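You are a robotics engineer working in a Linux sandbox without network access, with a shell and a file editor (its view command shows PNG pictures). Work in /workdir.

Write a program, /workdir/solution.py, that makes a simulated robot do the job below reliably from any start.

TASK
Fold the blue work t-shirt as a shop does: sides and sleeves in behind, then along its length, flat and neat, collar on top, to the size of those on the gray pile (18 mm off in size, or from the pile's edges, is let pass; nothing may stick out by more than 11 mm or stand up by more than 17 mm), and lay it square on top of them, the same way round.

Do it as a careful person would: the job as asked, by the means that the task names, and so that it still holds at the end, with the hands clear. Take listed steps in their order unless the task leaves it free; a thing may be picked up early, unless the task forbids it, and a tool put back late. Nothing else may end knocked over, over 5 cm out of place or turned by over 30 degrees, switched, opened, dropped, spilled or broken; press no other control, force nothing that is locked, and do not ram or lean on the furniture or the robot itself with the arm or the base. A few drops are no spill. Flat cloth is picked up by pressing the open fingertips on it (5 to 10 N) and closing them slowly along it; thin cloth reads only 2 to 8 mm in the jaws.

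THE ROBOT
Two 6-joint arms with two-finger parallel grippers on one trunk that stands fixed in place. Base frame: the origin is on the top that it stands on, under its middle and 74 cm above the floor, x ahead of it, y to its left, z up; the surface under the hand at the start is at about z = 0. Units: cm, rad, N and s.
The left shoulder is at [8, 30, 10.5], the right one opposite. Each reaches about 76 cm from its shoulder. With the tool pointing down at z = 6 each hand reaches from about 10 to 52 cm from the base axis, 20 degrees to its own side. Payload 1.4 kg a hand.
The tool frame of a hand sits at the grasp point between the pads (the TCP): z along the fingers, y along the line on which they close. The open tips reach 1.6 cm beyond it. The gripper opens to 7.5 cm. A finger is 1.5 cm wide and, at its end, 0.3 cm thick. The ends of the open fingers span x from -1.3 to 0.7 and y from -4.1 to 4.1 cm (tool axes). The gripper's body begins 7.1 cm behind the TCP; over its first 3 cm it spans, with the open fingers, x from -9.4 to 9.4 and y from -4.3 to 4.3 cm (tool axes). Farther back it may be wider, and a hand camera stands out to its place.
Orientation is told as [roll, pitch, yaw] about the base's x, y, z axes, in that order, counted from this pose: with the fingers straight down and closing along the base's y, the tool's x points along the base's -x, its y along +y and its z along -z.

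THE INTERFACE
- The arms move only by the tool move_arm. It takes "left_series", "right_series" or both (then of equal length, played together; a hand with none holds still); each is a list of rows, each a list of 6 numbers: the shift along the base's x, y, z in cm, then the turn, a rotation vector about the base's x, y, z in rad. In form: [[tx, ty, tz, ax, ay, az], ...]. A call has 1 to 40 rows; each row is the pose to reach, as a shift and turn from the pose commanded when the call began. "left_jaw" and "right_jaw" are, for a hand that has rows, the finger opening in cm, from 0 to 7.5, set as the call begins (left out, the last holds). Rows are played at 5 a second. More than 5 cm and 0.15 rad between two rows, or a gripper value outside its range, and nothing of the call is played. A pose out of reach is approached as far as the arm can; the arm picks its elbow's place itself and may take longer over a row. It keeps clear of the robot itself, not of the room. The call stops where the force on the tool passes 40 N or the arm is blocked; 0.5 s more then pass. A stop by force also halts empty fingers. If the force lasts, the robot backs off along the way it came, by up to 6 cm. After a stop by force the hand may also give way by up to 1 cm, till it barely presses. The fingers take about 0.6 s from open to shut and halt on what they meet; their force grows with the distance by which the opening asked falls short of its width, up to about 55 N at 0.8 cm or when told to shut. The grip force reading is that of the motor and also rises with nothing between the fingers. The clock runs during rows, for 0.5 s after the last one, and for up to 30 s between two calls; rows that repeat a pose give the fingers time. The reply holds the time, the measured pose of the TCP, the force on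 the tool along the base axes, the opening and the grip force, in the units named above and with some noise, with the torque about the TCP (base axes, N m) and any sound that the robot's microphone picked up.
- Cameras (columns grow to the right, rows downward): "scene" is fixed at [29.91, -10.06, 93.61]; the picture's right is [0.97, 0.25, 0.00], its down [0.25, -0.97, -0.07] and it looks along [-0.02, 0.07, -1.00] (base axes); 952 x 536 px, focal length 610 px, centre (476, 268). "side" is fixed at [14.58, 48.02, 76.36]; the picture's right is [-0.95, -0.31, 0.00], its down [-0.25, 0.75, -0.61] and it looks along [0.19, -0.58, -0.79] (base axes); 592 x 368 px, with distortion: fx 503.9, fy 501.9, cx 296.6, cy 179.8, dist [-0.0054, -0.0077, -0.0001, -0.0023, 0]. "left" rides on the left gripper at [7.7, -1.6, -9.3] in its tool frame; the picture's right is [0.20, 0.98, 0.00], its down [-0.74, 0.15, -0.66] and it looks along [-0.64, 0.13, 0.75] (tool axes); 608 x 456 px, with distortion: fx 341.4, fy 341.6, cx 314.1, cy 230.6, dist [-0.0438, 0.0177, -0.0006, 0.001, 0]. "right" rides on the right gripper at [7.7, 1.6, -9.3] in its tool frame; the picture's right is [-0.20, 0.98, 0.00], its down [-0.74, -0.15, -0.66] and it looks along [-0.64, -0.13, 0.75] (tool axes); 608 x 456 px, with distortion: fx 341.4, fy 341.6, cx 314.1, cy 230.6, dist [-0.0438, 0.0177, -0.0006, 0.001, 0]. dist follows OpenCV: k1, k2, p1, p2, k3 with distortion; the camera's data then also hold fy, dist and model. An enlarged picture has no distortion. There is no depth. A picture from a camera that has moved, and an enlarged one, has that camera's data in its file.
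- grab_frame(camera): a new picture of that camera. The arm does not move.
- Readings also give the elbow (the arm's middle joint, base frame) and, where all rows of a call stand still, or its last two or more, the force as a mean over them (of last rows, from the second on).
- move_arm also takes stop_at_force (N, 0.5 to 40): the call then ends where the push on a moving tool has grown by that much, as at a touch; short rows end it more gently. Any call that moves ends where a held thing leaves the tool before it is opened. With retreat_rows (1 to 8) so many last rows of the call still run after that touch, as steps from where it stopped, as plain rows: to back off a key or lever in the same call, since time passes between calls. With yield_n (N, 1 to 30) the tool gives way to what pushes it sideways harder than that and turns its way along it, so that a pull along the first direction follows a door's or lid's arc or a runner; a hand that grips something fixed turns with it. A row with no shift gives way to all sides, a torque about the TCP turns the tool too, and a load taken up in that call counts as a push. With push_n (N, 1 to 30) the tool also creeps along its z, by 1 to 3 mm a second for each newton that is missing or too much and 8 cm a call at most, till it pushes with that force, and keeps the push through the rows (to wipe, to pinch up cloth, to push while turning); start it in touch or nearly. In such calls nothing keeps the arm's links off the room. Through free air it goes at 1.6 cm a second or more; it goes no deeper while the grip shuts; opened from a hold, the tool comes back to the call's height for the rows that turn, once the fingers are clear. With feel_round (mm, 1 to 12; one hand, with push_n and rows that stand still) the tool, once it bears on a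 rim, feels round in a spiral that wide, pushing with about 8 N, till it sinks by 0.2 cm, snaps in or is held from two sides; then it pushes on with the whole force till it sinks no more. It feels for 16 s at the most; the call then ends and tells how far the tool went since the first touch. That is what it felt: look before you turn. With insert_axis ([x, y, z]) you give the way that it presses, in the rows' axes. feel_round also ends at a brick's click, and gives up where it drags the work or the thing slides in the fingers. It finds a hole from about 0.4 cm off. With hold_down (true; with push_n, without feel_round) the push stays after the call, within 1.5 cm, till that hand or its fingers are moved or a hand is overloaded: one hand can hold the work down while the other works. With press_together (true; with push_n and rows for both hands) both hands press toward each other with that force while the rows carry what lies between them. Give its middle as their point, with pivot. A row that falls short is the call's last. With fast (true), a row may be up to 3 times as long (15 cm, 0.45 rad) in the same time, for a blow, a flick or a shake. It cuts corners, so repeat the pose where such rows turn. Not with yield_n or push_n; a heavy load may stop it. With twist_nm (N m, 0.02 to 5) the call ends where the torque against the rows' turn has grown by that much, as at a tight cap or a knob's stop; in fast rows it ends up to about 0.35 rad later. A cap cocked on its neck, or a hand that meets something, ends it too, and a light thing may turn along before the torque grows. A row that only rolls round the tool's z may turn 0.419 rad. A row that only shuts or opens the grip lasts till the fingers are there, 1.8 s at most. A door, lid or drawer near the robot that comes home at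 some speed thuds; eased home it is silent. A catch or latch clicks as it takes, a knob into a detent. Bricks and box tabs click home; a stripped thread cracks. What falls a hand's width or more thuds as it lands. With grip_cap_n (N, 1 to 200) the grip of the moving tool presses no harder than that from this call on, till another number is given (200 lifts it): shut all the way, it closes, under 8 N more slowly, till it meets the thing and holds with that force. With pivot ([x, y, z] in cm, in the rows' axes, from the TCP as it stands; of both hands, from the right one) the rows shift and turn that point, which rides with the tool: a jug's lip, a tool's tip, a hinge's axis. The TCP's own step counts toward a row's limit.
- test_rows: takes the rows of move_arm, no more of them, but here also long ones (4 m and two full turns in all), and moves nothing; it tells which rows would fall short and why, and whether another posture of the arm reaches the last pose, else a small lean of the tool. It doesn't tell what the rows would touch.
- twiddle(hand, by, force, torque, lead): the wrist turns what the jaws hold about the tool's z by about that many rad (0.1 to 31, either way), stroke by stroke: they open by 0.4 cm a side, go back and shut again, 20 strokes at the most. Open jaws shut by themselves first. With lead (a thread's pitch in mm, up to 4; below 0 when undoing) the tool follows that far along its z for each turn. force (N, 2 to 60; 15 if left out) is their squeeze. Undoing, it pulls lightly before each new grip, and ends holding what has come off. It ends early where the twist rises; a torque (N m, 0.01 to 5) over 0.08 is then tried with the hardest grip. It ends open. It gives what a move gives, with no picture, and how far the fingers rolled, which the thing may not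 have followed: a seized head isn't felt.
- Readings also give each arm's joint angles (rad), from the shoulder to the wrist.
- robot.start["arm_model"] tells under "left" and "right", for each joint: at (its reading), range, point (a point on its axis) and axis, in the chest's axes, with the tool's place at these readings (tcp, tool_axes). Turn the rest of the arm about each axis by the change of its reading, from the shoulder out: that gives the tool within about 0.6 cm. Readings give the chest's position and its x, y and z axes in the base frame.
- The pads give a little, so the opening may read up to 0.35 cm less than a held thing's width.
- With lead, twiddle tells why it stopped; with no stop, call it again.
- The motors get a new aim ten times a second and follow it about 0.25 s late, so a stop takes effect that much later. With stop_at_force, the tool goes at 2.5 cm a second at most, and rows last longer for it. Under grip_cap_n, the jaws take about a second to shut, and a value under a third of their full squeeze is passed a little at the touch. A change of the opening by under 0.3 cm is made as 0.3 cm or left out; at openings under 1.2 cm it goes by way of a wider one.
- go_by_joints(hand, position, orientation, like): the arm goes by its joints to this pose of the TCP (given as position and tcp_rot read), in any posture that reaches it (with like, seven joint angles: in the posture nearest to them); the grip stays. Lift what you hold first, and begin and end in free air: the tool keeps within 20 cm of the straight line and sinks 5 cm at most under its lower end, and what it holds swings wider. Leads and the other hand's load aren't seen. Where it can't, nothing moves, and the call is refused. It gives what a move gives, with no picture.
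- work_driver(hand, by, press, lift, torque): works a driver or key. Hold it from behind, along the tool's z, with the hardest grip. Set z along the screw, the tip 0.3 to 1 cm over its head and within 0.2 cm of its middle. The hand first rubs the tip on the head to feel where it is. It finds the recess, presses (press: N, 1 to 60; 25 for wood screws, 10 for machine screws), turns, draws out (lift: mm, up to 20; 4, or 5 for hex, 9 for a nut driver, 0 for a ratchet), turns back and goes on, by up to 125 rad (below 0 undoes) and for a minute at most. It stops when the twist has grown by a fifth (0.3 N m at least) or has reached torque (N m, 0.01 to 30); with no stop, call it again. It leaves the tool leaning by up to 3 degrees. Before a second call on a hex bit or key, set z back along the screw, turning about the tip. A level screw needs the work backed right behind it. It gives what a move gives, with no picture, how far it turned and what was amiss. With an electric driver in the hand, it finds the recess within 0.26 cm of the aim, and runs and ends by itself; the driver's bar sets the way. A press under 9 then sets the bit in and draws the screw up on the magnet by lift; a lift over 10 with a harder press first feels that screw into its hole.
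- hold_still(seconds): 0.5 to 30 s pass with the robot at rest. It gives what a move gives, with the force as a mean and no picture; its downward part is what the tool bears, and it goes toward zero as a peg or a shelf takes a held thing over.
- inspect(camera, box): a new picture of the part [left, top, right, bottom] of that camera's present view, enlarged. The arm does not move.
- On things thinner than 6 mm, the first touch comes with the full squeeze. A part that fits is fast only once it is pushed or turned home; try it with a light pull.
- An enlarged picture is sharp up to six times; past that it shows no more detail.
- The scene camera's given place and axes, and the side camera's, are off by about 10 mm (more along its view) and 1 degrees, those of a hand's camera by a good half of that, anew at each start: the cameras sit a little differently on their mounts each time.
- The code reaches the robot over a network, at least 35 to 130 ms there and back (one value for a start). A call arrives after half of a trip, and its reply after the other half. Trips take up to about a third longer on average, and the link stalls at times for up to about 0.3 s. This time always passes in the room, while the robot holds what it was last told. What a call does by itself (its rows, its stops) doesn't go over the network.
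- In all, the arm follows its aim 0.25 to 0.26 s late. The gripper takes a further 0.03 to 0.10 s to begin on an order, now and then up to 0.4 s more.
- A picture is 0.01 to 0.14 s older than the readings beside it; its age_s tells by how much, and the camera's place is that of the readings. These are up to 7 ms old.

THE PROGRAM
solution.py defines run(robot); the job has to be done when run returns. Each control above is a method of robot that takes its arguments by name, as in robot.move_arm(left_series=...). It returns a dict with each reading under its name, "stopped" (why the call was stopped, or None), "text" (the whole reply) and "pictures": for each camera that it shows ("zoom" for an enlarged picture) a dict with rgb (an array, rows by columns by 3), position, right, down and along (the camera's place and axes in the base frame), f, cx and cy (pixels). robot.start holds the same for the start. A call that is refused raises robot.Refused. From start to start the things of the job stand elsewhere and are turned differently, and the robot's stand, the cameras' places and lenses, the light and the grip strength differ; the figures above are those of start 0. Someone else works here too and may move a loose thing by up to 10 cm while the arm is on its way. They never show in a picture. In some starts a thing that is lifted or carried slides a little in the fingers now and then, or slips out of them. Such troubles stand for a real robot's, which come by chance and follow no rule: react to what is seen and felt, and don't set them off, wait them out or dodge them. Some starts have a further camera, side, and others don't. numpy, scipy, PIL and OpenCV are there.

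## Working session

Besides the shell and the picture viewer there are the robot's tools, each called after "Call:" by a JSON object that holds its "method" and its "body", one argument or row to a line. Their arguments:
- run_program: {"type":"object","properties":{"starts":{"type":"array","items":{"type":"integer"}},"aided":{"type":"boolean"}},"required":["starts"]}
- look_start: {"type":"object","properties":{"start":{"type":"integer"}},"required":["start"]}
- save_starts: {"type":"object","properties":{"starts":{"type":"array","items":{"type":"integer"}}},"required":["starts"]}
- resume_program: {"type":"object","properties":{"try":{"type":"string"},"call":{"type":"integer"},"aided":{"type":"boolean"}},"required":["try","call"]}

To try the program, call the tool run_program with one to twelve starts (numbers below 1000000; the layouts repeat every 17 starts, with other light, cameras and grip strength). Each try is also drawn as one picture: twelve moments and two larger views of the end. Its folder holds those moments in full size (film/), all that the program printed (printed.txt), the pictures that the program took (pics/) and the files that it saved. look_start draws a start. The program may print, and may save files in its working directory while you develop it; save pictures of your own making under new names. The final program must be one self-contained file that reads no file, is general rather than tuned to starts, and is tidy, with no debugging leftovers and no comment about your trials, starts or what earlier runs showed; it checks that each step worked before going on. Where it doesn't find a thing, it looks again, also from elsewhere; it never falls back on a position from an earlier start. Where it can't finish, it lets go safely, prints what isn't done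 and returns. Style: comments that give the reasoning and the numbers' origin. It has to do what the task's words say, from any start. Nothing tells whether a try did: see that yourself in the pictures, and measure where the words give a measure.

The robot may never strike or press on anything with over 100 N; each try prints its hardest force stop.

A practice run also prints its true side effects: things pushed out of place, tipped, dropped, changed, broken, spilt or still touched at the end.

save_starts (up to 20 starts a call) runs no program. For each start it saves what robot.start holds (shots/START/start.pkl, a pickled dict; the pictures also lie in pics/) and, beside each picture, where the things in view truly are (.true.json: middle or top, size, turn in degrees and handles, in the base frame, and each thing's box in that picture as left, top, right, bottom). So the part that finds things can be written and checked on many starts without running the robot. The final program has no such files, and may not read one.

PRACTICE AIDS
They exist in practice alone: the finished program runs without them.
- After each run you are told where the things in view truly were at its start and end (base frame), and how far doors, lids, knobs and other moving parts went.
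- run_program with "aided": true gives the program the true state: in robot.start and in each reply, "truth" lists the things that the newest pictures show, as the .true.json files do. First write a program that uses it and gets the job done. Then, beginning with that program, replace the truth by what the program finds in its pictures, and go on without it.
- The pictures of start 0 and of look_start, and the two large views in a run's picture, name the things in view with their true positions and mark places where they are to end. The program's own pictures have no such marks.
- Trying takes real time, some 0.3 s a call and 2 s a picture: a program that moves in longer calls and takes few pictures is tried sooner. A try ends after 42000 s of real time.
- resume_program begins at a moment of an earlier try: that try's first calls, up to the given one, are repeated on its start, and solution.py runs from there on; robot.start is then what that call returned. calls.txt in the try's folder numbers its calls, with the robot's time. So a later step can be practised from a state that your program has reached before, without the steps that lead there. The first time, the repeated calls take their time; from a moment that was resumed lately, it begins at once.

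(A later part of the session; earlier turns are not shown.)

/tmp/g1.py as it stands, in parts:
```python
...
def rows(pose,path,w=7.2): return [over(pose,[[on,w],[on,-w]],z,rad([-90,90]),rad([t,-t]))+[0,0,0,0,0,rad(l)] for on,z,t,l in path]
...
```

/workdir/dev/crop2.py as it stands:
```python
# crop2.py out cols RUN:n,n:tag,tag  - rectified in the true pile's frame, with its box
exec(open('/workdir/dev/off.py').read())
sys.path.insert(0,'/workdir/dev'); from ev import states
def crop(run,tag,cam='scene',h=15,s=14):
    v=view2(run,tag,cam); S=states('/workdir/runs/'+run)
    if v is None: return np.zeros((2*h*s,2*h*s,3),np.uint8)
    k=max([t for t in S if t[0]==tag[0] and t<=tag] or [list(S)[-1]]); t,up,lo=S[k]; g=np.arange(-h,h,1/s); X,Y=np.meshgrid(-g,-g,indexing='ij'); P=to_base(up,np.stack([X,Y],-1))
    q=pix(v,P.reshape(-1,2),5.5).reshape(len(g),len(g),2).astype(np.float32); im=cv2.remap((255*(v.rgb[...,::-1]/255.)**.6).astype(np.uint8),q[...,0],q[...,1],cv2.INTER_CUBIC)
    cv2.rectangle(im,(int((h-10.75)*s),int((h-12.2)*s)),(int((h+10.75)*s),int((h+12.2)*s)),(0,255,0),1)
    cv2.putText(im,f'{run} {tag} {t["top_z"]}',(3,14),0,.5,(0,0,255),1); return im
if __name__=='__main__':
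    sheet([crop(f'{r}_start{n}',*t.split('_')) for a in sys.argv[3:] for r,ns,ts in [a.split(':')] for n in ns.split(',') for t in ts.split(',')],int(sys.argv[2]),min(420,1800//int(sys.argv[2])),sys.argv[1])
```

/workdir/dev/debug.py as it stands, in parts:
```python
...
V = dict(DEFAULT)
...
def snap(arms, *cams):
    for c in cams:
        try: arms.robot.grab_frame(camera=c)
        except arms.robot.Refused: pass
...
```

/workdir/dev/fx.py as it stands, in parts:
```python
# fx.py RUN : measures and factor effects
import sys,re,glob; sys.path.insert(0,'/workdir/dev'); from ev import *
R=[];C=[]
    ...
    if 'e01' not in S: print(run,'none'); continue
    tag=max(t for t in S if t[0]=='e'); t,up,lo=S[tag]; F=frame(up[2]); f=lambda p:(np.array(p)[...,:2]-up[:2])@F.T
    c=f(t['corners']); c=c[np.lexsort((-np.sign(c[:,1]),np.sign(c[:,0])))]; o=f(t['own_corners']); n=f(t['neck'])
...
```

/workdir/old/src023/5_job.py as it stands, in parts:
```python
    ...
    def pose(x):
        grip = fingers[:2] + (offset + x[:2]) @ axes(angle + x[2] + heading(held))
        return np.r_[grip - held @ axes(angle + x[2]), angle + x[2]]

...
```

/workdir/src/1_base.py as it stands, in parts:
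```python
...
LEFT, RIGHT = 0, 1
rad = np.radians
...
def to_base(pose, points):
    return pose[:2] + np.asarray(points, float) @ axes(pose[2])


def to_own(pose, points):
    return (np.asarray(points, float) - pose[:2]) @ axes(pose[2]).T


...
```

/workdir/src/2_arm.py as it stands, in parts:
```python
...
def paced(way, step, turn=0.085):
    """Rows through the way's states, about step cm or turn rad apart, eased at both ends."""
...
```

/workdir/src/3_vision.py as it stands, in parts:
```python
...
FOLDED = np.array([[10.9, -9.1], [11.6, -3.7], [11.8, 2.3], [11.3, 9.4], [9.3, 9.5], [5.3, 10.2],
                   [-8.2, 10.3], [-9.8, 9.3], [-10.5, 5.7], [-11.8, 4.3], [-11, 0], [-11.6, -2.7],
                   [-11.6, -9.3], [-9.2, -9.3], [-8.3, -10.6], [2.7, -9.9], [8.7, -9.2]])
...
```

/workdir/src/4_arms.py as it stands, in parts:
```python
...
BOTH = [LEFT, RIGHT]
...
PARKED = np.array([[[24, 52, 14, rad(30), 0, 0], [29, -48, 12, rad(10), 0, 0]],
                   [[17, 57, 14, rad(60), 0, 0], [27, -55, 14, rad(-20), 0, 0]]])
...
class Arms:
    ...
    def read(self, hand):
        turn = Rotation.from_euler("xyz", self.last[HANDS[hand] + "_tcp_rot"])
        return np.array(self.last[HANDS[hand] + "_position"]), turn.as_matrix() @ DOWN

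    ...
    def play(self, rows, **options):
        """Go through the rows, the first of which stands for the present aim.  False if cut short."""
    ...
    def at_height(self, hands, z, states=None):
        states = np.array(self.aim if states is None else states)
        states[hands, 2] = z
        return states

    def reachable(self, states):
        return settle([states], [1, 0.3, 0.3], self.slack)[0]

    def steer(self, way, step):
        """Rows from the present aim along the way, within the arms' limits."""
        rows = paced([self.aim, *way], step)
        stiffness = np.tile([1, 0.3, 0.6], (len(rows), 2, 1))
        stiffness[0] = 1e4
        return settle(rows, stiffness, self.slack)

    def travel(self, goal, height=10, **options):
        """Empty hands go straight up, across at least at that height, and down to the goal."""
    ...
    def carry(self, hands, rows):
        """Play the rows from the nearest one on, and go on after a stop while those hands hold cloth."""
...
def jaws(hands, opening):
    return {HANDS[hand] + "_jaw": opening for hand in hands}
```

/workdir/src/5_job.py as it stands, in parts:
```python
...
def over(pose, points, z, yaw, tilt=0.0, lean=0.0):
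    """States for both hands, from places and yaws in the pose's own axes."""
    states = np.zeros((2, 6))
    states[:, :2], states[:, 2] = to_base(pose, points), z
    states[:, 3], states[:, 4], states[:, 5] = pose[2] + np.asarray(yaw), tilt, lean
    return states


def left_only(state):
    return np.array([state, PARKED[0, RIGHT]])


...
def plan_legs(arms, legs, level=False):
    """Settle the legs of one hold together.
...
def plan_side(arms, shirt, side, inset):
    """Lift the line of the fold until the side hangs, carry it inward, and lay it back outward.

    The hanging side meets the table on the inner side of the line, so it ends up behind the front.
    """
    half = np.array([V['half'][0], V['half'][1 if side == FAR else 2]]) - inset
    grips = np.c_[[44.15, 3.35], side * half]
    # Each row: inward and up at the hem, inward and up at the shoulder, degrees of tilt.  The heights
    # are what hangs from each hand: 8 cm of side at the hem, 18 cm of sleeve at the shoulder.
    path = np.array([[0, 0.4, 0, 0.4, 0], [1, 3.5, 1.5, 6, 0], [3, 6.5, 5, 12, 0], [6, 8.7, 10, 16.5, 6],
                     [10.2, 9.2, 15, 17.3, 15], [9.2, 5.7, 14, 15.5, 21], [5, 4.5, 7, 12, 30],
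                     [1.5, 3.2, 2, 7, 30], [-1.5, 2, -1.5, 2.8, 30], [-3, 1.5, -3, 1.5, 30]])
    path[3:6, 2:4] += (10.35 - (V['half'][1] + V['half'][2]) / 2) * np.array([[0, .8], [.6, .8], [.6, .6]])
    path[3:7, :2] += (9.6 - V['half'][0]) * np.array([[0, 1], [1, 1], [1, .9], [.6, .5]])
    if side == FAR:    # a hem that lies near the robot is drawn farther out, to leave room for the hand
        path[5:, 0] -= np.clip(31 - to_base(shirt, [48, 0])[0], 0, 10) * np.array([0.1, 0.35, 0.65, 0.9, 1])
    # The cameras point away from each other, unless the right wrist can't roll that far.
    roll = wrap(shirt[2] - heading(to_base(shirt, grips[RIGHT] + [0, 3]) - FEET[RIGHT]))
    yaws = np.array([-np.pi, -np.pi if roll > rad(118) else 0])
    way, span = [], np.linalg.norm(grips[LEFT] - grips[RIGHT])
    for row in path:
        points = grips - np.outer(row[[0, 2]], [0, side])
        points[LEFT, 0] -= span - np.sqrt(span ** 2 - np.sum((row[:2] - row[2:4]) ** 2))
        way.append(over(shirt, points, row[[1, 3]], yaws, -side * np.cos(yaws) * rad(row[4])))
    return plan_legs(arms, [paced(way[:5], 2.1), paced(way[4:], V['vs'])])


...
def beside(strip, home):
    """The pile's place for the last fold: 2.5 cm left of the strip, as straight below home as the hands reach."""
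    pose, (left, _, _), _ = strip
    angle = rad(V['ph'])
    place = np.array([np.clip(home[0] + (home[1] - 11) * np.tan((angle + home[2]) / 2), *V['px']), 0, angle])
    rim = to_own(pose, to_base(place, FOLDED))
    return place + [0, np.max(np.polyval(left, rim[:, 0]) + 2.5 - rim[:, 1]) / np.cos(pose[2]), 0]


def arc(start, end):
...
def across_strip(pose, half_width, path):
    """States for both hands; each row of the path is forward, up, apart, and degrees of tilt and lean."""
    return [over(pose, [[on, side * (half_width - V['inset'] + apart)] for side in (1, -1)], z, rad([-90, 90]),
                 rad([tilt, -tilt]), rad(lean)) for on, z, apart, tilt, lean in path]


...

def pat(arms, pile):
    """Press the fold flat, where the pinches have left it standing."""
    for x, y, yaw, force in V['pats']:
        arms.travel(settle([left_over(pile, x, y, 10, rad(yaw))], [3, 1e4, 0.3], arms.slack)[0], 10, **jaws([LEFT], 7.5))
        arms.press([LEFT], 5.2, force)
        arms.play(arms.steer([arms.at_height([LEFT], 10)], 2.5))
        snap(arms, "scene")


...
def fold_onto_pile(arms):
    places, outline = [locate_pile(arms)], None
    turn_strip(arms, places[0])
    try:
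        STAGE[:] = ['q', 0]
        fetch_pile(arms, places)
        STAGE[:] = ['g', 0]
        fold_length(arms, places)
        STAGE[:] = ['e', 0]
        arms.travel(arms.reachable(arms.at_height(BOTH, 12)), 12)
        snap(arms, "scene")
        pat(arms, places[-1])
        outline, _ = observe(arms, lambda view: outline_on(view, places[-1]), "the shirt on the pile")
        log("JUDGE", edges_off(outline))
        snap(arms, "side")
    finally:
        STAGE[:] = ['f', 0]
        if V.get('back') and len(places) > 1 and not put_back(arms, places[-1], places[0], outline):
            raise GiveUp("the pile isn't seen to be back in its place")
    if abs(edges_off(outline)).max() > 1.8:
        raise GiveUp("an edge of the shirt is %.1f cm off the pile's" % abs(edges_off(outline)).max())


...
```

View /tmp/b.png

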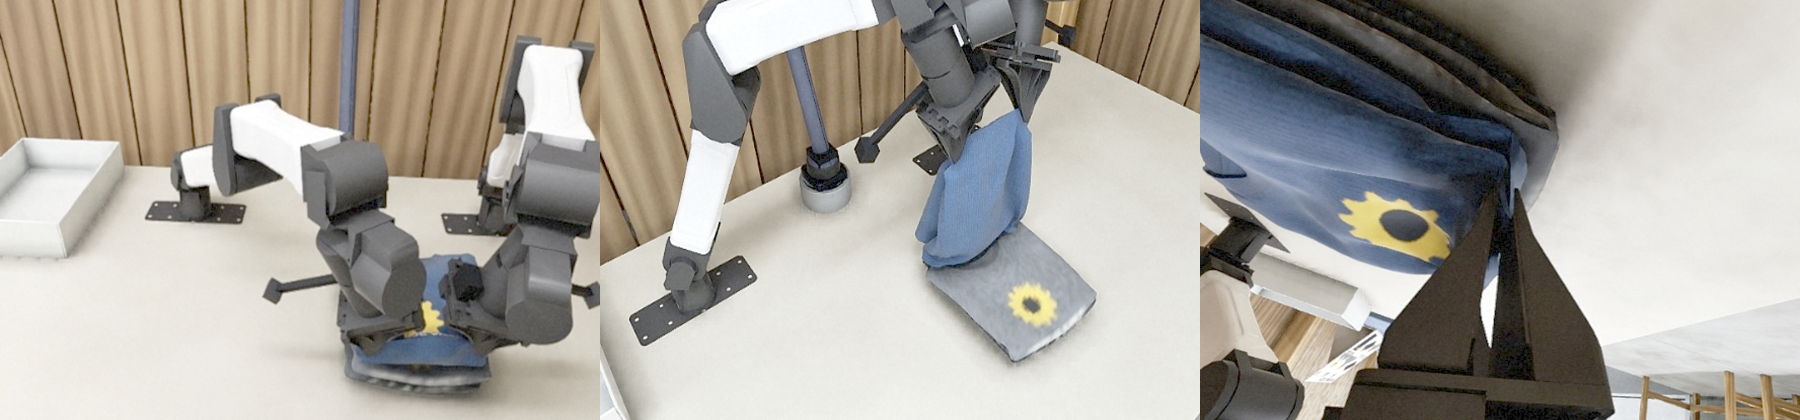

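```bash
cd /workdir; python3 - <<'E'
p='src/5_job.py'; s=open(p).read()
s=s.replace("""        way.append(over(shirt, points, row[[1, 3]]""","""        points[:, 0] += np.array([0.5, -0.5]) * V['taut'] * bool(way)
        way.append(over(shirt, points, row[[1, 3]]""")
s=s.replace("""    rim = to_own(pose, to_base(place, FOLDED))
    return place + [0, np.max(np.polyval(left, rim[:, 0]) + 2.5 - rim[:, 1]) / np.cos(pose[2]), 0]
""","""    rim = to_own(pose, to_base(place, FOLDED))
    place[1] = max(np.max(np.polyval(left, rim[:, 0]) + 2.5 - rim[:, 1]) / np.cos(pose[2]), pose[1] + V['gap'])
    return place
""")
s=s.replace("side * (half_width - V['inset'] + apart)","side * (V['grip'] + apart)")
s=s.replace("""def pat(arms, pile):
    \"\"\"Press the fold flat, where the pinches have left it standing.\"\"\"
    for x, y, yaw, force in V['pats']:""","""def square(arms, pile):
    \"\"\"Nudge both sides in to the pile's, as one squares a stack between the flat hands.\"\"\"
    kind, z, tilt, reach, xs = V['sq']
    if kind == 'B':
        def at(x, half, z):
            return over(pile, [[x, half], [x, -half]], z, 0, rad([-tilt, tilt]))
        way = [at(xs[0], 15.5, 9)] + [at(x, half, z) for x in xs for half in (15, reach, reach, 14)] + [at(xs[-1], 15, 9)]
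        (rows,) = plan_legs(arms, [paced(way, 1.2)])
        arms.travel(rows[0], 11, **jaws(BOTH, 0))
        arms.carry([], rows)
        arms.travel(arms.reachable(PARKED[0]), 11)
        snap(arms, "scene")
    else:
        for side in (1, -1):
            def at(half, z):
                return left_only(over(pile, [xs[0], side * half], z, side * np.pi / 2, 0, rad(-tilt))[LEFT])
            (rows,) = plan_legs(arms, [paced([at(16, 9), at(15.5, z), at(reach, z), at(15, z), at(15.5, 9)], 1.2)], True)
            arms.travel(rows[0], 11, **jaws([LEFT], 5))
            arms.carry([], rows)
        arms.travel(arms.reachable(PARKED[0]), 11)
        snap(arms, "scene")


def pat(arms, pile, spots):
    \"\"\"Press the fold flat, where the pinches have left it standing.\"\"\"
    for x, y, yaw, force in spots:""")
s=s.replace("""        arms.play(arms.steer([arms.at_height([LEFT], 10)], 2.5))
        snap(arms, "scene")
""","""        arms.play(arms.steer([arms.at_height([LEFT], 10)], 2.5))
""")
s=s.replace("""        pat(arms, places[-1])
""","""        pat(arms, places[-1], V['pats'][:2])
        arms.travel(arms.reachable(PARKED[0]), 11)
        snap(arms, "scene")
        square(arms, places[-1])
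        pat(arms, places[-1], V['pats'][2:])
""")
open(p,'w').write(s)
E
cat > /tmp/mk.py <<'E'
import sys; sys.path.insert(0,'/workdir/dev'); from mk2 import mk
import numpy as np
L=31
up=[[0,.5,0,0,L],[-2,6,0,0,L],[-5.5,13,0,5,L],[-9,19,0,10,L],[-11,25,0,16,L],[-11.3,27.5,0,16,L]]
def down(d=-1.5):
    z=.55*d
    return [[-16+d*.6,27.7+z/2,0,20,L],[-13.5+d,27+z,0,18,L],[-8.3+d,24.1+z/2,0,12,L],[-.3+d,15.6,0,5,L],[5.7+d/2,9.1,0,0,L],[7.7,7.1,.2,0,L],[9.7,6.3,.4,0,L]]
pats=[(10,4,0,8),(10,-4,0,8),(-2,4,0,10),(-2,-4,0,10)]
TWO=[(90,(37,-11,28),[[17,-5.5],[-14,5.5]],[-90,-60],[20,0]),(30,(39,-17.5,4),[[-10,5],[20,-4]],[-100,0],[35,20])]
D=dict(half=(9.1,9.1,9.3),turn=TWO,sf=6,open=6,ph=-3,px=(38,39.5),gap=31,grip=4.6,at=1.0,up=up,down=down(),bias=(.6,-.1,1.2),v1=2.8,v2=1.0,vs=2.1,taut=0,pats=pats,sq=('B',2.5,12,10.2,(-10.5,-5.5)))
g=[1,1,0,1,1,1,0,0,0,1,0]; PB=[np.roll(g,i) for i in range(11)]+[np.zeros(11,int)]
VAR={}
for n,r in zip([0,1,2,3,4,5,7,8,10,12,13,14],PB):
    sq=('A',2.5,-10 if r[5] else 0,10.6,(-7,)) if r[4] else ('B',2.5,0 if r[5] else 12,10.2,(-10.5,-5.5))
    VAR[n]=dict(taut=1.4*int(r[0]),grip=5.2 if r[1] else 4.3,half=(9.3 if r[2] else 8.7,9.1,9.3),open=7.5 if r[3] else 6,sq=sq,code=''.join(map(str,r[:6])))
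if __name__=='__main__':
    mk(D,VAR,{}); print({n:v['code'] for n,v in VAR.items()})
E
python3 /tmp/mk.py; (timeout 280 python3 dev/fake2.py 0 1 2 3 4 5 > /tmp/o1 2>&1 &  timeout 280 python3 dev/fake2.py 7 8 10 12 13 14 > /tmp/o2 2>&1; wait); cat /tmp/o1 /tmp/o2 | grep -v "one:" | cut -c1-110; grep -A2 "g go<set_jaws<pinch\|g carry\|e travel<square" /tmp/f2/log.txt | cut -c1-60
```

```text
[0, 1, 2, 3, 4, 5, 7, 8, 10, 12, 13, 14] []
{0: '110111', 1: '011011', 2: '101101', 3: '010110', 4: '001011', 5: '000101', 7: '100010', 8: '110001', 10: '111000', 12: '011100', 13: '101110', 14: '000000'}
0 t 191 cpu 7.6 BESIDE [39.5  13.52 -0.05] [-0.09 -0.68 -0.24] strip [ 39.02 -17.48   0.07] AGAIN [ 0.  -0.   
1 t 191 cpu 7.4 BESIDE [39.5  13.48 -0.05] [-0.22 -0.76  0.88] strip [ 38.99 -17.52   0.07] AGAIN [ 0.07 -0.02
2 t 181 cpu 7.5 BESIDE [39.5  13.48 -0.05] [-0.29 -0.64  0.37] strip [ 39.08 -17.52   0.07] AGAIN [-0.   -0.01
3 t 194 cpu 7.7 BESIDE [39.5  13.47 -0.05] [-0.17 -0.77 -0.15] strip [ 38.96 -17.53   0.07] AGAIN [0.01 0.   0
4 t 191 cpu 7.1 BESIDE [39.5  13.47 -0.05] [-0.18 -0.71 -0.24] strip [ 39.02 -17.53   0.07] AGAIN None JUDGE [
5 t 180 cpu 6.6 BESIDE [39.5  13.47 -0.05] [-0.18 -0.73  0.62] strip [ 38.92 -17.53   0.07] AGAIN [-0.01 -0.01
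7 t 192 cpu 7.7 BESIDE [39.5  13.49 -0.05] [-0.27 -0.78  0.86] strip [ 38.99 -17.51   0.07] AGAIN [0.04 0.02 0
8 t 181 cpu 7.3 BESIDE [39.5  13.5  -0.05] [-0.34 -0.78  1.24] strip [ 39.   -17.5    0.07] AGAIN [ 0.01 -0.  
10 t 181 cpu 7.5 BESIDE [38.   13.5  -0.05] [ 0.14 -0.71 -0.79] strip [ 39.02 -17.5    0.07] AGAIN [ 0.01 -0. 
12 t 180 cpu 7.2 BESIDE [39.5  13.49 -0.05] [-0.21 -0.76  0.72] strip [ 38.93 -17.51   0.07] AGAIN [0.01 0.01 
13 t 192 cpu 7.2 BESIDE [39.5  13.48 -0.05] [-0.19 -0.73 -0.22] strip [ 38.93 -17.52   0.07] AGAIN [ 0.03  0.0
14 t 181 cpu 6.8 BESIDE [39.5  13.47 -0.05] [-0.12 -0.66 -0.63] strip [ 38.98 -17.53   0.07] AGAIN [-0.   -0.0
[74] g go<set_jaws<pinch n=1 t=114.0 real=5 
     left [ 38.97 -13.22  -2.13] [-86.  -0.  35.] err [-0.  
     right [ 39.61 -21.8   -1.43] [94.  0. 33.] err [-0. -0.
[75] g carry<fold_length<fold_onto_pile n=11 t=117.0 real=5 
     left [ 27.7  -14.06  27.5 ] [-87.  13.  40.] err [-0.  
     right [ 28.34 -22.64  27.5 ] [ 91. -25.  27.] err [-0. 
--
[78] g carry<fold_length<fold_onto_pile n=68 t=131.9 real=6 
     left [49.62 17.16  6.3 ] [-92.  -0.  32.] err [-0.  0. 
     right [49.38  7.77  6.3 ] [87. -5. 34.] err [ 0. -0. -0
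--
[94] e travel<square<fold_onto_pile n=12 t=154.1 real=7 
     left [29.43 28.8  12.  ] [-3. -0. -0.] err [-0. -0. -0.
     right [28.01 -2.17 12.  ] [-3.  0.  0.] err [-0. -0.  0
--
[96] e travel<square<fold_onto_pile n=13 t=164.1 real=7 
     left [24. 52. 14.] [30.  0.  1.] err [ 0. -0. -0.] F [-
     right [ 29. -48.  12.] [10.  0.  0.] err [-0.  0.  0.] 
```

Call:
{"method": "run_program", "body": {
  "starts": [0,1,2,3,4,5,7,8,10,12,13,14],
  "aided": true
}}

```text
start 0: the program ran to its end; ended at 212 s after 114 calls; force stops 0; side effects: tee pile was pushed out of place; picture: runs/031_start0/film.png
truly, at the start (base frame, cm): blue work t-shirt middle [35.4, -9.2, 0.2], its own corners (two of the hem, then the upper outer ends) [[45.9, 20.8, 0.2], [10.8, 10.8, 0.3], [12.5, -28.9, 0.3], [65.3, -13.8, 0.3]], the middle of its top edge [41.6, -30.7, 0.2], 100% lying open; folded gray t-shirt middle [43.9, 37.5, 3.1], turned 80.0 degrees; folded gray t-shirt middle [43.0, 37.9, 1.0], turned 78.0 degrees; white wash tub middle [7.0, -56.0, 3.5], turned 90.0 degrees
truly, at the end (base frame, cm): blue work t-shirt middle [41.6, 13.6, 5.3], its own corners (two of the hem, then the upper outer ends) [[29.0, 10.5, 5.0], [35.0, 26.1, 2.8], [34.3, 10.5, 5.4], [37.0, 19.0, 5.3]], the middle of its top edge [29.5, 14.5, 4.4], 27% lying open; white wash tub middle [7.0, -56.0, 3.5], turned 90.0 degrees
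Done: the folded shirt lies on the pile.

start 1: the program ran to its end; ended at 210 s after 114 calls; force stops 0; side effects: tee pile was pushed out of place; picture: runs/031_start1/film.png
truly, at the start (base frame, cm): blue work t-shirt middle [33.9, -8.8, 0.2], its own corners (two of the hem, then the upper outer ends) [[42.9, 21.7, 0.2], [8.3, 10.0, 0.3], [11.9, -29.5, 0.3], [63.9, -12.0, 0.3]], the middle of its top edge [41.0, -30.0, 0.2], 100% lying open; folded gray t-shirt middle [43.7, 41.5, 3.1], turned 109.0 degrees; folded gray t-shirt middle [42.8, 40.2, 1.0], turned 106.0 degrees; white wash tub middle [7.0, -56.0, 3.5], turned 90.0 degrees
truly, at the end (base frame, cm): blue work t-shirt middle [40.4, 13.0, 5.1], its own corners (two of the hem, then the upper outer ends) [[27.3, 5.8, 4.7], [29.8, 22.7, 2.8], [34.0, 10.4, 5.1], [36.1, 15.8, 4.8]], the middle of its top edge [28.9, 15.1, 4.7], 29% lying open; white wash tub middle [7.0, -56.0, 3.5], turned 90.0 degrees
Not done: folding the shirt along its length, laying it square on the pile (an edge of the shirt is 2.6 cm off the pile's).

start 2: the program ran to its end; ended at 193 s after 112 calls; force stops 0; side effects: tee pile was pushed out of place; picture: runs/031_start2/film.png
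truly, at the start (base frame, cm): blue work t-shirt middle [38.2, -10.4, 0.2], its own corners (two of the hem, then the upper outer ends) [[52.4, 18.0, 0.2], [16.4, 12.6, 0.3], [13.0, -27.0, 0.3], [67.2, -18.9, 0.3]], the middle of its top edge [41.5, -32.5, 0.2], 100% lying open; folded gray t-shirt middle [48.3, 37.5, 3.1], turned 97.0 degrees; folded gray t-shirt middle [47.1, 36.5, 1.0], turned 94.0 degrees; white wash tub middle [7.0, -56.0, 3.5], turned 90.0 degrees
truly, at the end (base frame, cm): blue work t-shirt middle [42.0, 14.9, 5.3], its own corners (two of the hem, then the upper outer ends) [[29.9, 10.2, 4.6], [31.6, 22.5, 4.7], [34.5, 14.1, 4.7], [37.1, 19.2, 5.2]], the middle of its top edge [29.9, 15.0, 4.3], 28% lying open; white wash tub middle [7.0, -56.0, 3.5], turned 90.0 degrees
Done: the folded shirt lies on the pile.

start 3: the program ran to its end; ended at 218 s after 114 calls; force stops 0; side effects: tee pile was pushed out of place; picture: runs/031_start3/film.png
truly, at the start (base frame, cm): blue work t-shirt middle [34.2, -31.6, 0.2], its own corners (two of the hem, then the upper outer ends) [[46.8, -2.5, 0.2], [11.1, -9.9, 0.3], [9.9, -49.6, 0.3], [63.6, -38.4, 0.3]], the middle of its top edge [38.7, -53.5, 0.2], 100% lying open; folded gray t-shirt middle [42.9, 24.5, 3.1], turned 76.0 degrees; folded gray t-shirt middle [42.0, 24.6, 1.0], turned 73.0 degrees
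truly, at the end (base frame, cm): blue work t-shirt middle [41.3, 13.0, 5.2], its own corners (two of the hem, then the upper outer ends) [[29.6, 9.1, 4.6], [30.3, 19.0, 4.7], [35.7, 8.6, 5.6], [34.2, 16.5, 4.8]], the middle of its top edge [29.2, 14.9, 4.3], 27% lying open; white wash tub middle [7.0, -76.0, 3.5], turned 90.0 degrees
Done: the folded shirt lies on the pile.

start 4: the program ran to its end; ended at 202 s after 114 calls; force stops 0; side effects: tee pile was pushed out of place; picture: runs/031_start4/film.png
truly, at the start (base frame, cm): blue work t-shirt middle [36.7, -12.1, 0.2], its own corners (two of the hem, then the upper outer ends) [[48.0, 17.6, 0.2], [12.6, 8.6, 0.3], [13.3, -31.1, 0.3], [66.4, -17.6, 0.3]], the middle of its top edge [42.3, -33.8, 0.2], 100% lying open; folded gray t-shirt middle [45.8, 37.7, 3.1], turned 83.0 degrees; folded gray t-shirt middle [44.9, 38.1, 1.0], turned 80.0 degrees; white wash tub middle [7.0, -56.0, 3.5], turned 90.0 degrees
truly, at the end (base frame, cm): blue work t-shirt middle [41.3, 15.8, 5.3], its own corners (two of the hem, then the upper outer ends) [[29.0, 12.9, 5.4], [30.3, 23.1, 5.0], [33.8, 16.1, 5.2], [37.3, 21.7, 5.1]], the middle of its top edge [29.2, 16.1, 5.1], 27% lying open; white wash tub middle [7.0, -56.0, 3.5], turned 90.0 degrees
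Done: the folded shirt lies on the pile.

start 5: the program ran to its end; ended at 196 s after 112 calls; force stops 0; side effects: tee pile was pushed out of place; picture: runs/031_start5/film.png
truly, at the start (base frame, cm): blue work t-shirt middle [35.9, -9.4, 0.2], its own corners (two of the hem, then the upper outer ends) [[46.1, 20.7, 0.2], [11.1, 10.5, 0.3], [13.0, -29.2, 0.2], [65.7, -13.9, 0.3]], the middle of its top edge [42.1, -30.9, 0.2], 100% lying open; folded gray t-shirt middle [41.1, 38.7, 3.1], turned 102.0 degrees; folded gray t-shirt middle [40.0, 37.4, 1.0], turned 99.0 degrees; white wash tub middle [7.0, -56.0, 3.5], turned 90.0 degrees
truly, at the end (base frame, cm): blue work t-shirt middle [41.2, 13.8, 5.3], its own corners (two of the hem, then the upper outer ends) [[29.2, 11.0, 4.9], [29.4, 19.0, 5.5], [33.9, 11.8, 5.3], [36.8, 18.9, 5.1]], the middle of its top edge [29.2, 15.5, 5.0], 27% lying open; white wash tub middle [7.0, -56.0, 3.5], turned 90.0 degrees
Done: the folded shirt lies on the pile.

start 7: the program ran to its end; ended at 208 s after 114 calls; force stops 0; side effects: tee pile was pushed out of place; picture: runs/031_start7/film.png
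truly, at the start (base frame, cm): blue work t-shirt middle [38.9, -11.7, 0.2], its own corners (two of the hem, then the upper outer ends) [[53.2, 16.7, 0.2], [17.1, 11.3, 0.3], [13.6, -28.2, 0.3], [67.9, -20.2, 0.3]], the middle of its top edge [42.2, -33.9, 0.2], 100% lying open; folded gray t-shirt middle [44.1, 41.0, 3.1], turned 109.0 degrees; folded gray t-shirt middle [43.2, 39.7, 1.0], turned 106.0 degrees; white wash tub middle [7.0, -56.0, 3.5], turned 90.0 degrees
truly, at the end (base frame, cm): blue work t-shirt middle [40.9, 14.7, 5.3], its own corners (two of the hem, then the upper outer ends) [[28.8, 11.7, 5.1], [30.1, 20.6, 4.6], [32.2, 12.7, 5.3], [36.4, 19.6, 5.4]], the middle of its top edge [29.4, 14.8, 4.8], 27% lying open; white wash tub middle [7.0, -56.0, 3.5], turned 90.0 degrees
Done: the folded shirt lies on the pile.

start 8: the program ran to its end; ended at 198 s after 112 calls; force stops 0; side effects: tee pile was pushed out of place; picture: runs/031_start8/film.png
truly, at the start (base frame, cm): blue work t-shirt middle [36.9, -7.3, 0.2], its own corners (two of the hem, then the upper outer ends) [[50.5, 21.4, 0.2], [14.5, 15.2, 0.3], [11.9, -24.4, 0.3], [66.0, -15.2, 0.3]], the middle of its top edge [40.6, -29.4, 0.2], 100% lying open; folded gray t-shirt middle [44.6, 41.4, 3.1], turned 118.0 degrees; folded gray t-shirt middle [44.0, 40.6, 1.0], turned 116.0 degrees; white wash tub middle [7.0, -56.0, 3.5], turned 90.0 degrees
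truly, at the end (base frame, cm): blue work t-shirt middle [41.1, 13.7, 5.2], its own corners (two of the hem, then the upper outer ends) [[30.4, 9.7, 5.0], [31.8, 25.5, 6.0], [34.6, 9.8, 5.5], [33.0, 16.0, 4.7]], the middle of its top edge [29.0, 13.2, 4.3], 29% lying open; white wash tub middle [7.0, -56.0, 3.5], turned 90.0 degrees
Not done: folding the shirt along its length, laying it square on the pile (an edge of the shirt is 2.6 cm off the pile's).

start 10: the program ran to its end; ended at 193 s after 112 calls; force stops 0; side effects: tee pile was pushed out of place; picture: runs/031_start10/film.png
truly, at the start (base frame, cm): blue work t-shirt middle [37.6, -11.6, 0.2], its own corners (two of the hem, then the upper outer ends) [[50.2, 17.5, 0.2], [14.5, 10.2, 0.3], [13.3, -29.5, 0.3], [67.0, -18.5, 0.3]], the middle of its top edge [42.1, -33.5, 0.2], 100% lying open; folded gray t-shirt middle [36.2, 38.5, 3.1], turned 68.0 degrees; folded gray t-shirt middle [35.1, 38.1, 1.0], turned 65.0 degrees
truly, at the end (base frame, cm): blue work t-shirt middle [37.2, 14.6, 5.1], its own corners (two of the hem, then the upper outer ends) [[25.0, 6.6, 4.7], [25.6, 19.4, 5.1], [29.2, 15.0, 4.6], [32.4, 18.4, 5.1]], the middle of its top edge [25.7, 14.9, 4.8], 29% lying open; white wash tub middle [7.0, -61.0, 3.5], turned 90.0 degrees
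Not done: folding the shirt along its length, laying it square on the pile (an edge of the shirt is 2.1 cm off the pile's).

start 12: the program ran to its end; ended at 189 s after 112 calls; force stops 0; side effects: tee pile was pushed out of place; picture: runs/031_start12/film.png
truly, at the start (base frame, cm): blue work t-shirt middle [39.0, -6.6, 0.2], its own corners (two of the hem, then the upper outer ends) [[53.0, 21.9, 0.2], [17.0, 16.2, 0.3], [13.9, -23.4, 0.3], [68.1, -14.9, 0.3]], the middle of its top edge [42.5, -28.7, 0.2], 100% lying open; folded gray t-shirt middle [41.9, 39.7, 3.1], turned 105.0 degrees; folded gray t-shirt middle [40.8, 38.4, 1.0], turned 102.0 degrees; white wash tub middle [7.0, -56.0, 3.5], turned 90.0 degrees
truly, at the end (base frame, cm): blue work t-shirt middle [41.2, 15.7, 5.3], its own corners (two of the hem, then the upper outer ends) [[29.1, 12.0, 5.1], [30.5, 21.6, 4.7], [33.6, 14.9, 5.4], [36.8, 21.2, 5.2]], the middle of its top edge [29.3, 15.6, 4.6], 27% lying open; white wash tub middle [7.0, -56.0, 3.5], turned 90.0 degrees
Done: the folded shirt lies on the pile.

start 13: the program ran to its end; ended at 210 s after 114 calls; force stops 0; side effects: tee pile was pushed out of place; picture: runs/031_start13/film.png
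truly, at the start (base frame, cm): blue work t-shirt middle [38.6, -6.2, 0.2], its own corners (two of the hem, then the upper outer ends) [[53.8, 21.6, 0.2], [17.6, 17.6, 0.3], [12.7, -21.9, 0.3], [67.3, -15.7, 0.3]], the middle of its top edge [41.1, -28.5, 0.2], 100% lying open; folded gray t-shirt middle [45.8, 36.9, 3.1], turned 83.0 degrees; folded gray t-shirt middle [44.9, 37.2, 1.0], turned 80.0 degrees; white wash tub middle [7.0, -56.0, 3.5], turned 90.0 degrees
truly, at the end (base frame, cm): blue work t-shirt middle [41.7, 13.2, 5.3], its own corners (two of the hem, then the upper outer ends) [[30.0, 8.8, 5.2], [29.6, 22.4, 4.2], [36.4, 11.0, 5.5], [37.6, 17.3, 4.7]], the middle of its top edge [30.0, 14.8, 4.8], 28% lying open; white wash tub middle [7.0, -56.0, 3.5], turned 90.0 degrees
Done: the folded shirt lies on the pile.

start 14: the program ran to its end; ended at 200 s after 112 calls; force stops 0; side effects: tee pile was pushed out of place; picture: runs/031_start14/film.png
truly, at the start (base frame, cm): blue work t-shirt middle [34.1, -9.9, 0.2], its own corners (two of the hem, then the upper outer ends) [[43.1, 20.6, 0.2], [8.5, 8.9, 0.3], [12.1, -30.6, 0.3], [64.1, -13.1, 0.3]], the middle of its top edge [41.2, -31.1, 0.2], 100% lying open; folded gray t-shirt middle [46.9, 41.0, 3.1], turned 76.0 degrees; folded gray t-shirt middle [46.0, 41.2, 1.0], turned 74.0 degrees; white wash tub middle [7.0, -56.0, 3.5], turned 90.0 degrees
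truly, at the end (base frame, cm): blue work t-shirt middle [40.5, 14.5, 5.3], its own corners (two of the hem, then the upper outer ends) [[28.1, 12.0, 5.2], [31.1, 20.9, 5.2], [35.0, 9.3, 5.5], [36.3, 18.4, 5.0]], the middle of its top edge [28.5, 14.7, 4.8], 26% lying open; white wash tub middle [7.0, -56.0, 3.5], turned 90.0 degrees
Done: the folded shirt lies on the pile.
```

```bash
cd /workdir; cp /tmp/mk.py dev/mk031.py; sed -i "s/    tag=max(t for t in S if t\[0\]=='e');/    tag=os.environ.get('T') or max(t for t in S if t[0]=='e');/; s/^import sys,re,glob;/import sys,re,glob,os;/" dev/fx.py; T=e02 python3 dev/fx.py 031 | cut -c1-112; python3 dev/fx.py 031 | head -15 | cut -c1-38,58-74,87-99,110-; timeout 250 python3 dev/crop2.py /tmp/a.png 6 031:0,1,2,3,4,5:e02 031:0,1,2,3,4,5:z01 031:7,8,10,12,13,14:e02 031:7,8,10,12,13,14:z01
```

```text
          wsh wfold   ysh yfold necky neckx foldx  hemx hemdx  hemw  hemy   slw   slx  top0   top  btop  bslw  j
  0      22.2  18.0   1.0  -0.4   0.4 -10.4  12.4  -8.1   5.2  16.6   4.6   8.7  -4.3   7.7   7.5   2.1  12.3 [-
  1      23.4  17.4   2.3   0.4   3.2 -11.5  11.2 -11.8   1.8  17.0   2.2   5.4  -5.1   8.0   7.4   2.5  11.0 [ 
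  2      23.2  18.1   0.2   0.1  -0.4 -11.3  11.1 -10.4   0.8  12.9   1.1   5.0  -5.5   8.9   7.6   2.1  11.0 [-
  3      22.0  17.2   0.9   0.5   2.0 -10.1  13.0  -9.5   0.3   9.8   1.0   7.6  -4.3   7.9   7.2   2.7   9.5 [-
  4      22.4  17.8   1.9   0.3   1.7 -12.5  10.1 -12.0   1.4  10.2   3.5   5.3  -5.9   8.4   7.8   2.8   8.2 [ 
  5      20.5  17.0   0.8  -0.5   1.5 -10.2  12.7 -10.1  -0.2   8.1   0.8   7.2  -4.0   8.5   7.8   2.3  11.0 [-
  7      22.3  16.7   0.5  -0.1  -0.8 -11.4  11.1 -11.5   0.5   9.1   0.5   7.1  -6.4   7.9   7.6   2.6   7.4 [ 
  8      25.5  16.8  -0.8  -0.4  -1.8 -11.2  12.3  -9.4   0.5  16.3   3.0   6.1  -6.4   8.3   7.7   2.4  10.7 [ 
 10      24.7  16.7  -0.0  -0.7   0.0 -11.2  12.1 -11.6   0.4  13.1  -2.1   3.3  -5.9   7.5   7.3   2.7   4.5 [-
 12      22.9  16.8   1.1   0.1  -0.1 -11.2  11.7 -10.7   1.2   9.9   1.2   6.4  -5.3   8.2   7.8   2.7   9.1 [-
 13      20.2  18.2   0.4   0.1   0.8 -11.0  11.9 -11.2  -1.5  13.4   1.7   6.6  -3.9   8.1   7.8   2.4   9.2 [-
 14      19.6  17.0   0.5  -0.4   0.2 -11.7  11.5 -10.5   2.8   9.0   2.0   9.0  -4.5   7.6   7.4   2.7   7.4 [ 
mean     22.4  17.3   0.7  -0.1   0.6 -11.1  11.8 -10.6   1.1  12.1   1.6   6.5  -5.1   8.1   7.6   2.5   9.3
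sd        1.7   0.6   0.8   0.4   1.3   0.6   0.8   1.1   1.6   3.1   1.6   1.5   0.9   0.4   0.2   0.2   2.1
f0        1.2   0.2  -1.0  -0.3  -1.7   0.1   0.1   0.4  -0.2   2.9  -0.3  -0.7  -0.5  -0.0   0.0  -0.2  -0.2
f1        2.1  -0.3   0.0  -0.0   0.1   0.4   0.7   0.8   0.9   3.4   0.1  -0.5  -0.2  -0.3  -0.2   0.0   0.5
f2        0.8   0.4   0.5   0.3   0.6  -0.6  -0.8  -1.4  -0.8   1.3  -0.7  -2.3  -0.3   0.2   0.1   0.1  -0.9
f3       -1.1   0.5   0.0   0.1   0.3   0.9   0.7   1.2  -0.3  -0.7   0.2   0.9   1.2   0.3   0.1  -0.2   2.2
f4       -0.6   0.5   0.9   0.5   1.3  -0.0  -0.3  -0.2   0.4   1.1   1.3   0.6   0.3  -0.2  -0.1   0.0   0.7
f5        0.9   0.4   0.3   0.0   0.4  -0.1  -0.3   0.5   1.0   2.8   1.8  -0.4  -0.1   0.4   0.1  -0.3   2.9
          wsh wfold   ysh yfold necky emdx  hemw  hemy  top0   top    judge
  0      22.5  18.1   1.1  -0.4   0.4  4.9  16.0   4.3   7.7   7.6   [-0.3 -1.1  1.3  1.6] 110111 
  1      23.3  17.5   2.3   0.5   3.1  1.6  17.0   2.2   8.0   7.4   [ 0.3 -0.5  0.3  2.6] 011011 
  2      22.4  18.2   0.0   0.2  -0.4  0.8  12.4   1.0   8.9   7.5   [-0.3  0.3  0.6  0.6] 101101 
  3      22.2  17.2   1.0   0.5   1.9  0.2   9.9   1.1   7.9   7.2   [-0.8 -0.4  1.6  1.3] 010110 
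  4      22.3  17.9   1.9   0.3   1.5  1.3  10.2   3.4   8.4   7.5   [ 0.5 -1.4 -0.4  1.6] 001011 
  5      19.8  17.2   0.3  -0.4   1.4 -0.2   8.0   0.9   8.5   7.7   [-1.2 -0.5  1.5  0.4] 000101 
  7      21.7  16.7   0.2  -0.2  -0.9  0.5   9.0   0.4   7.9   7.5   [ 0.3  0.5 -0.0  0.9] 100010 
  8      24.3  17.0  -0.3  -0.6  -1.7  0.8  15.8   2.8   8.3   7.6   [ 0.1  2.6  1.4 -0.1] 110001 
 10      23.1  17.1  -0.7  -0.9   0.1  0.6  12.8  -1.8   7.5   7.2   [-0.9  2.1  1.1 -0.3] 111000 
 12      22.0  17.0   0.5  -0.0  -0.1  1.1   9.6   1.1   8.2   7.7   [-0.1  0.0  0.5  0.9] 011100 
 13      20.0  18.3   0.5   0.2   0.9 -1.3  13.5   1.7   8.1   7.6   [-0.2 -0.1  0.5  1.0] 101110 
 14      19.6  17.0   0.5  -0.5   0.2  2.7   9.0   2.0   7.6   7.2   [ 0.1 -0.9  0.3  0.2] 000000 
mean     21.9  17.4   0.6  -0.1   0.5  1.1  11.9   1.6   8.1   7.5  
sd        1.4   0.5   0.8   0.4   1.3  1.5   3.0   1.5   0.4   0.2  
```

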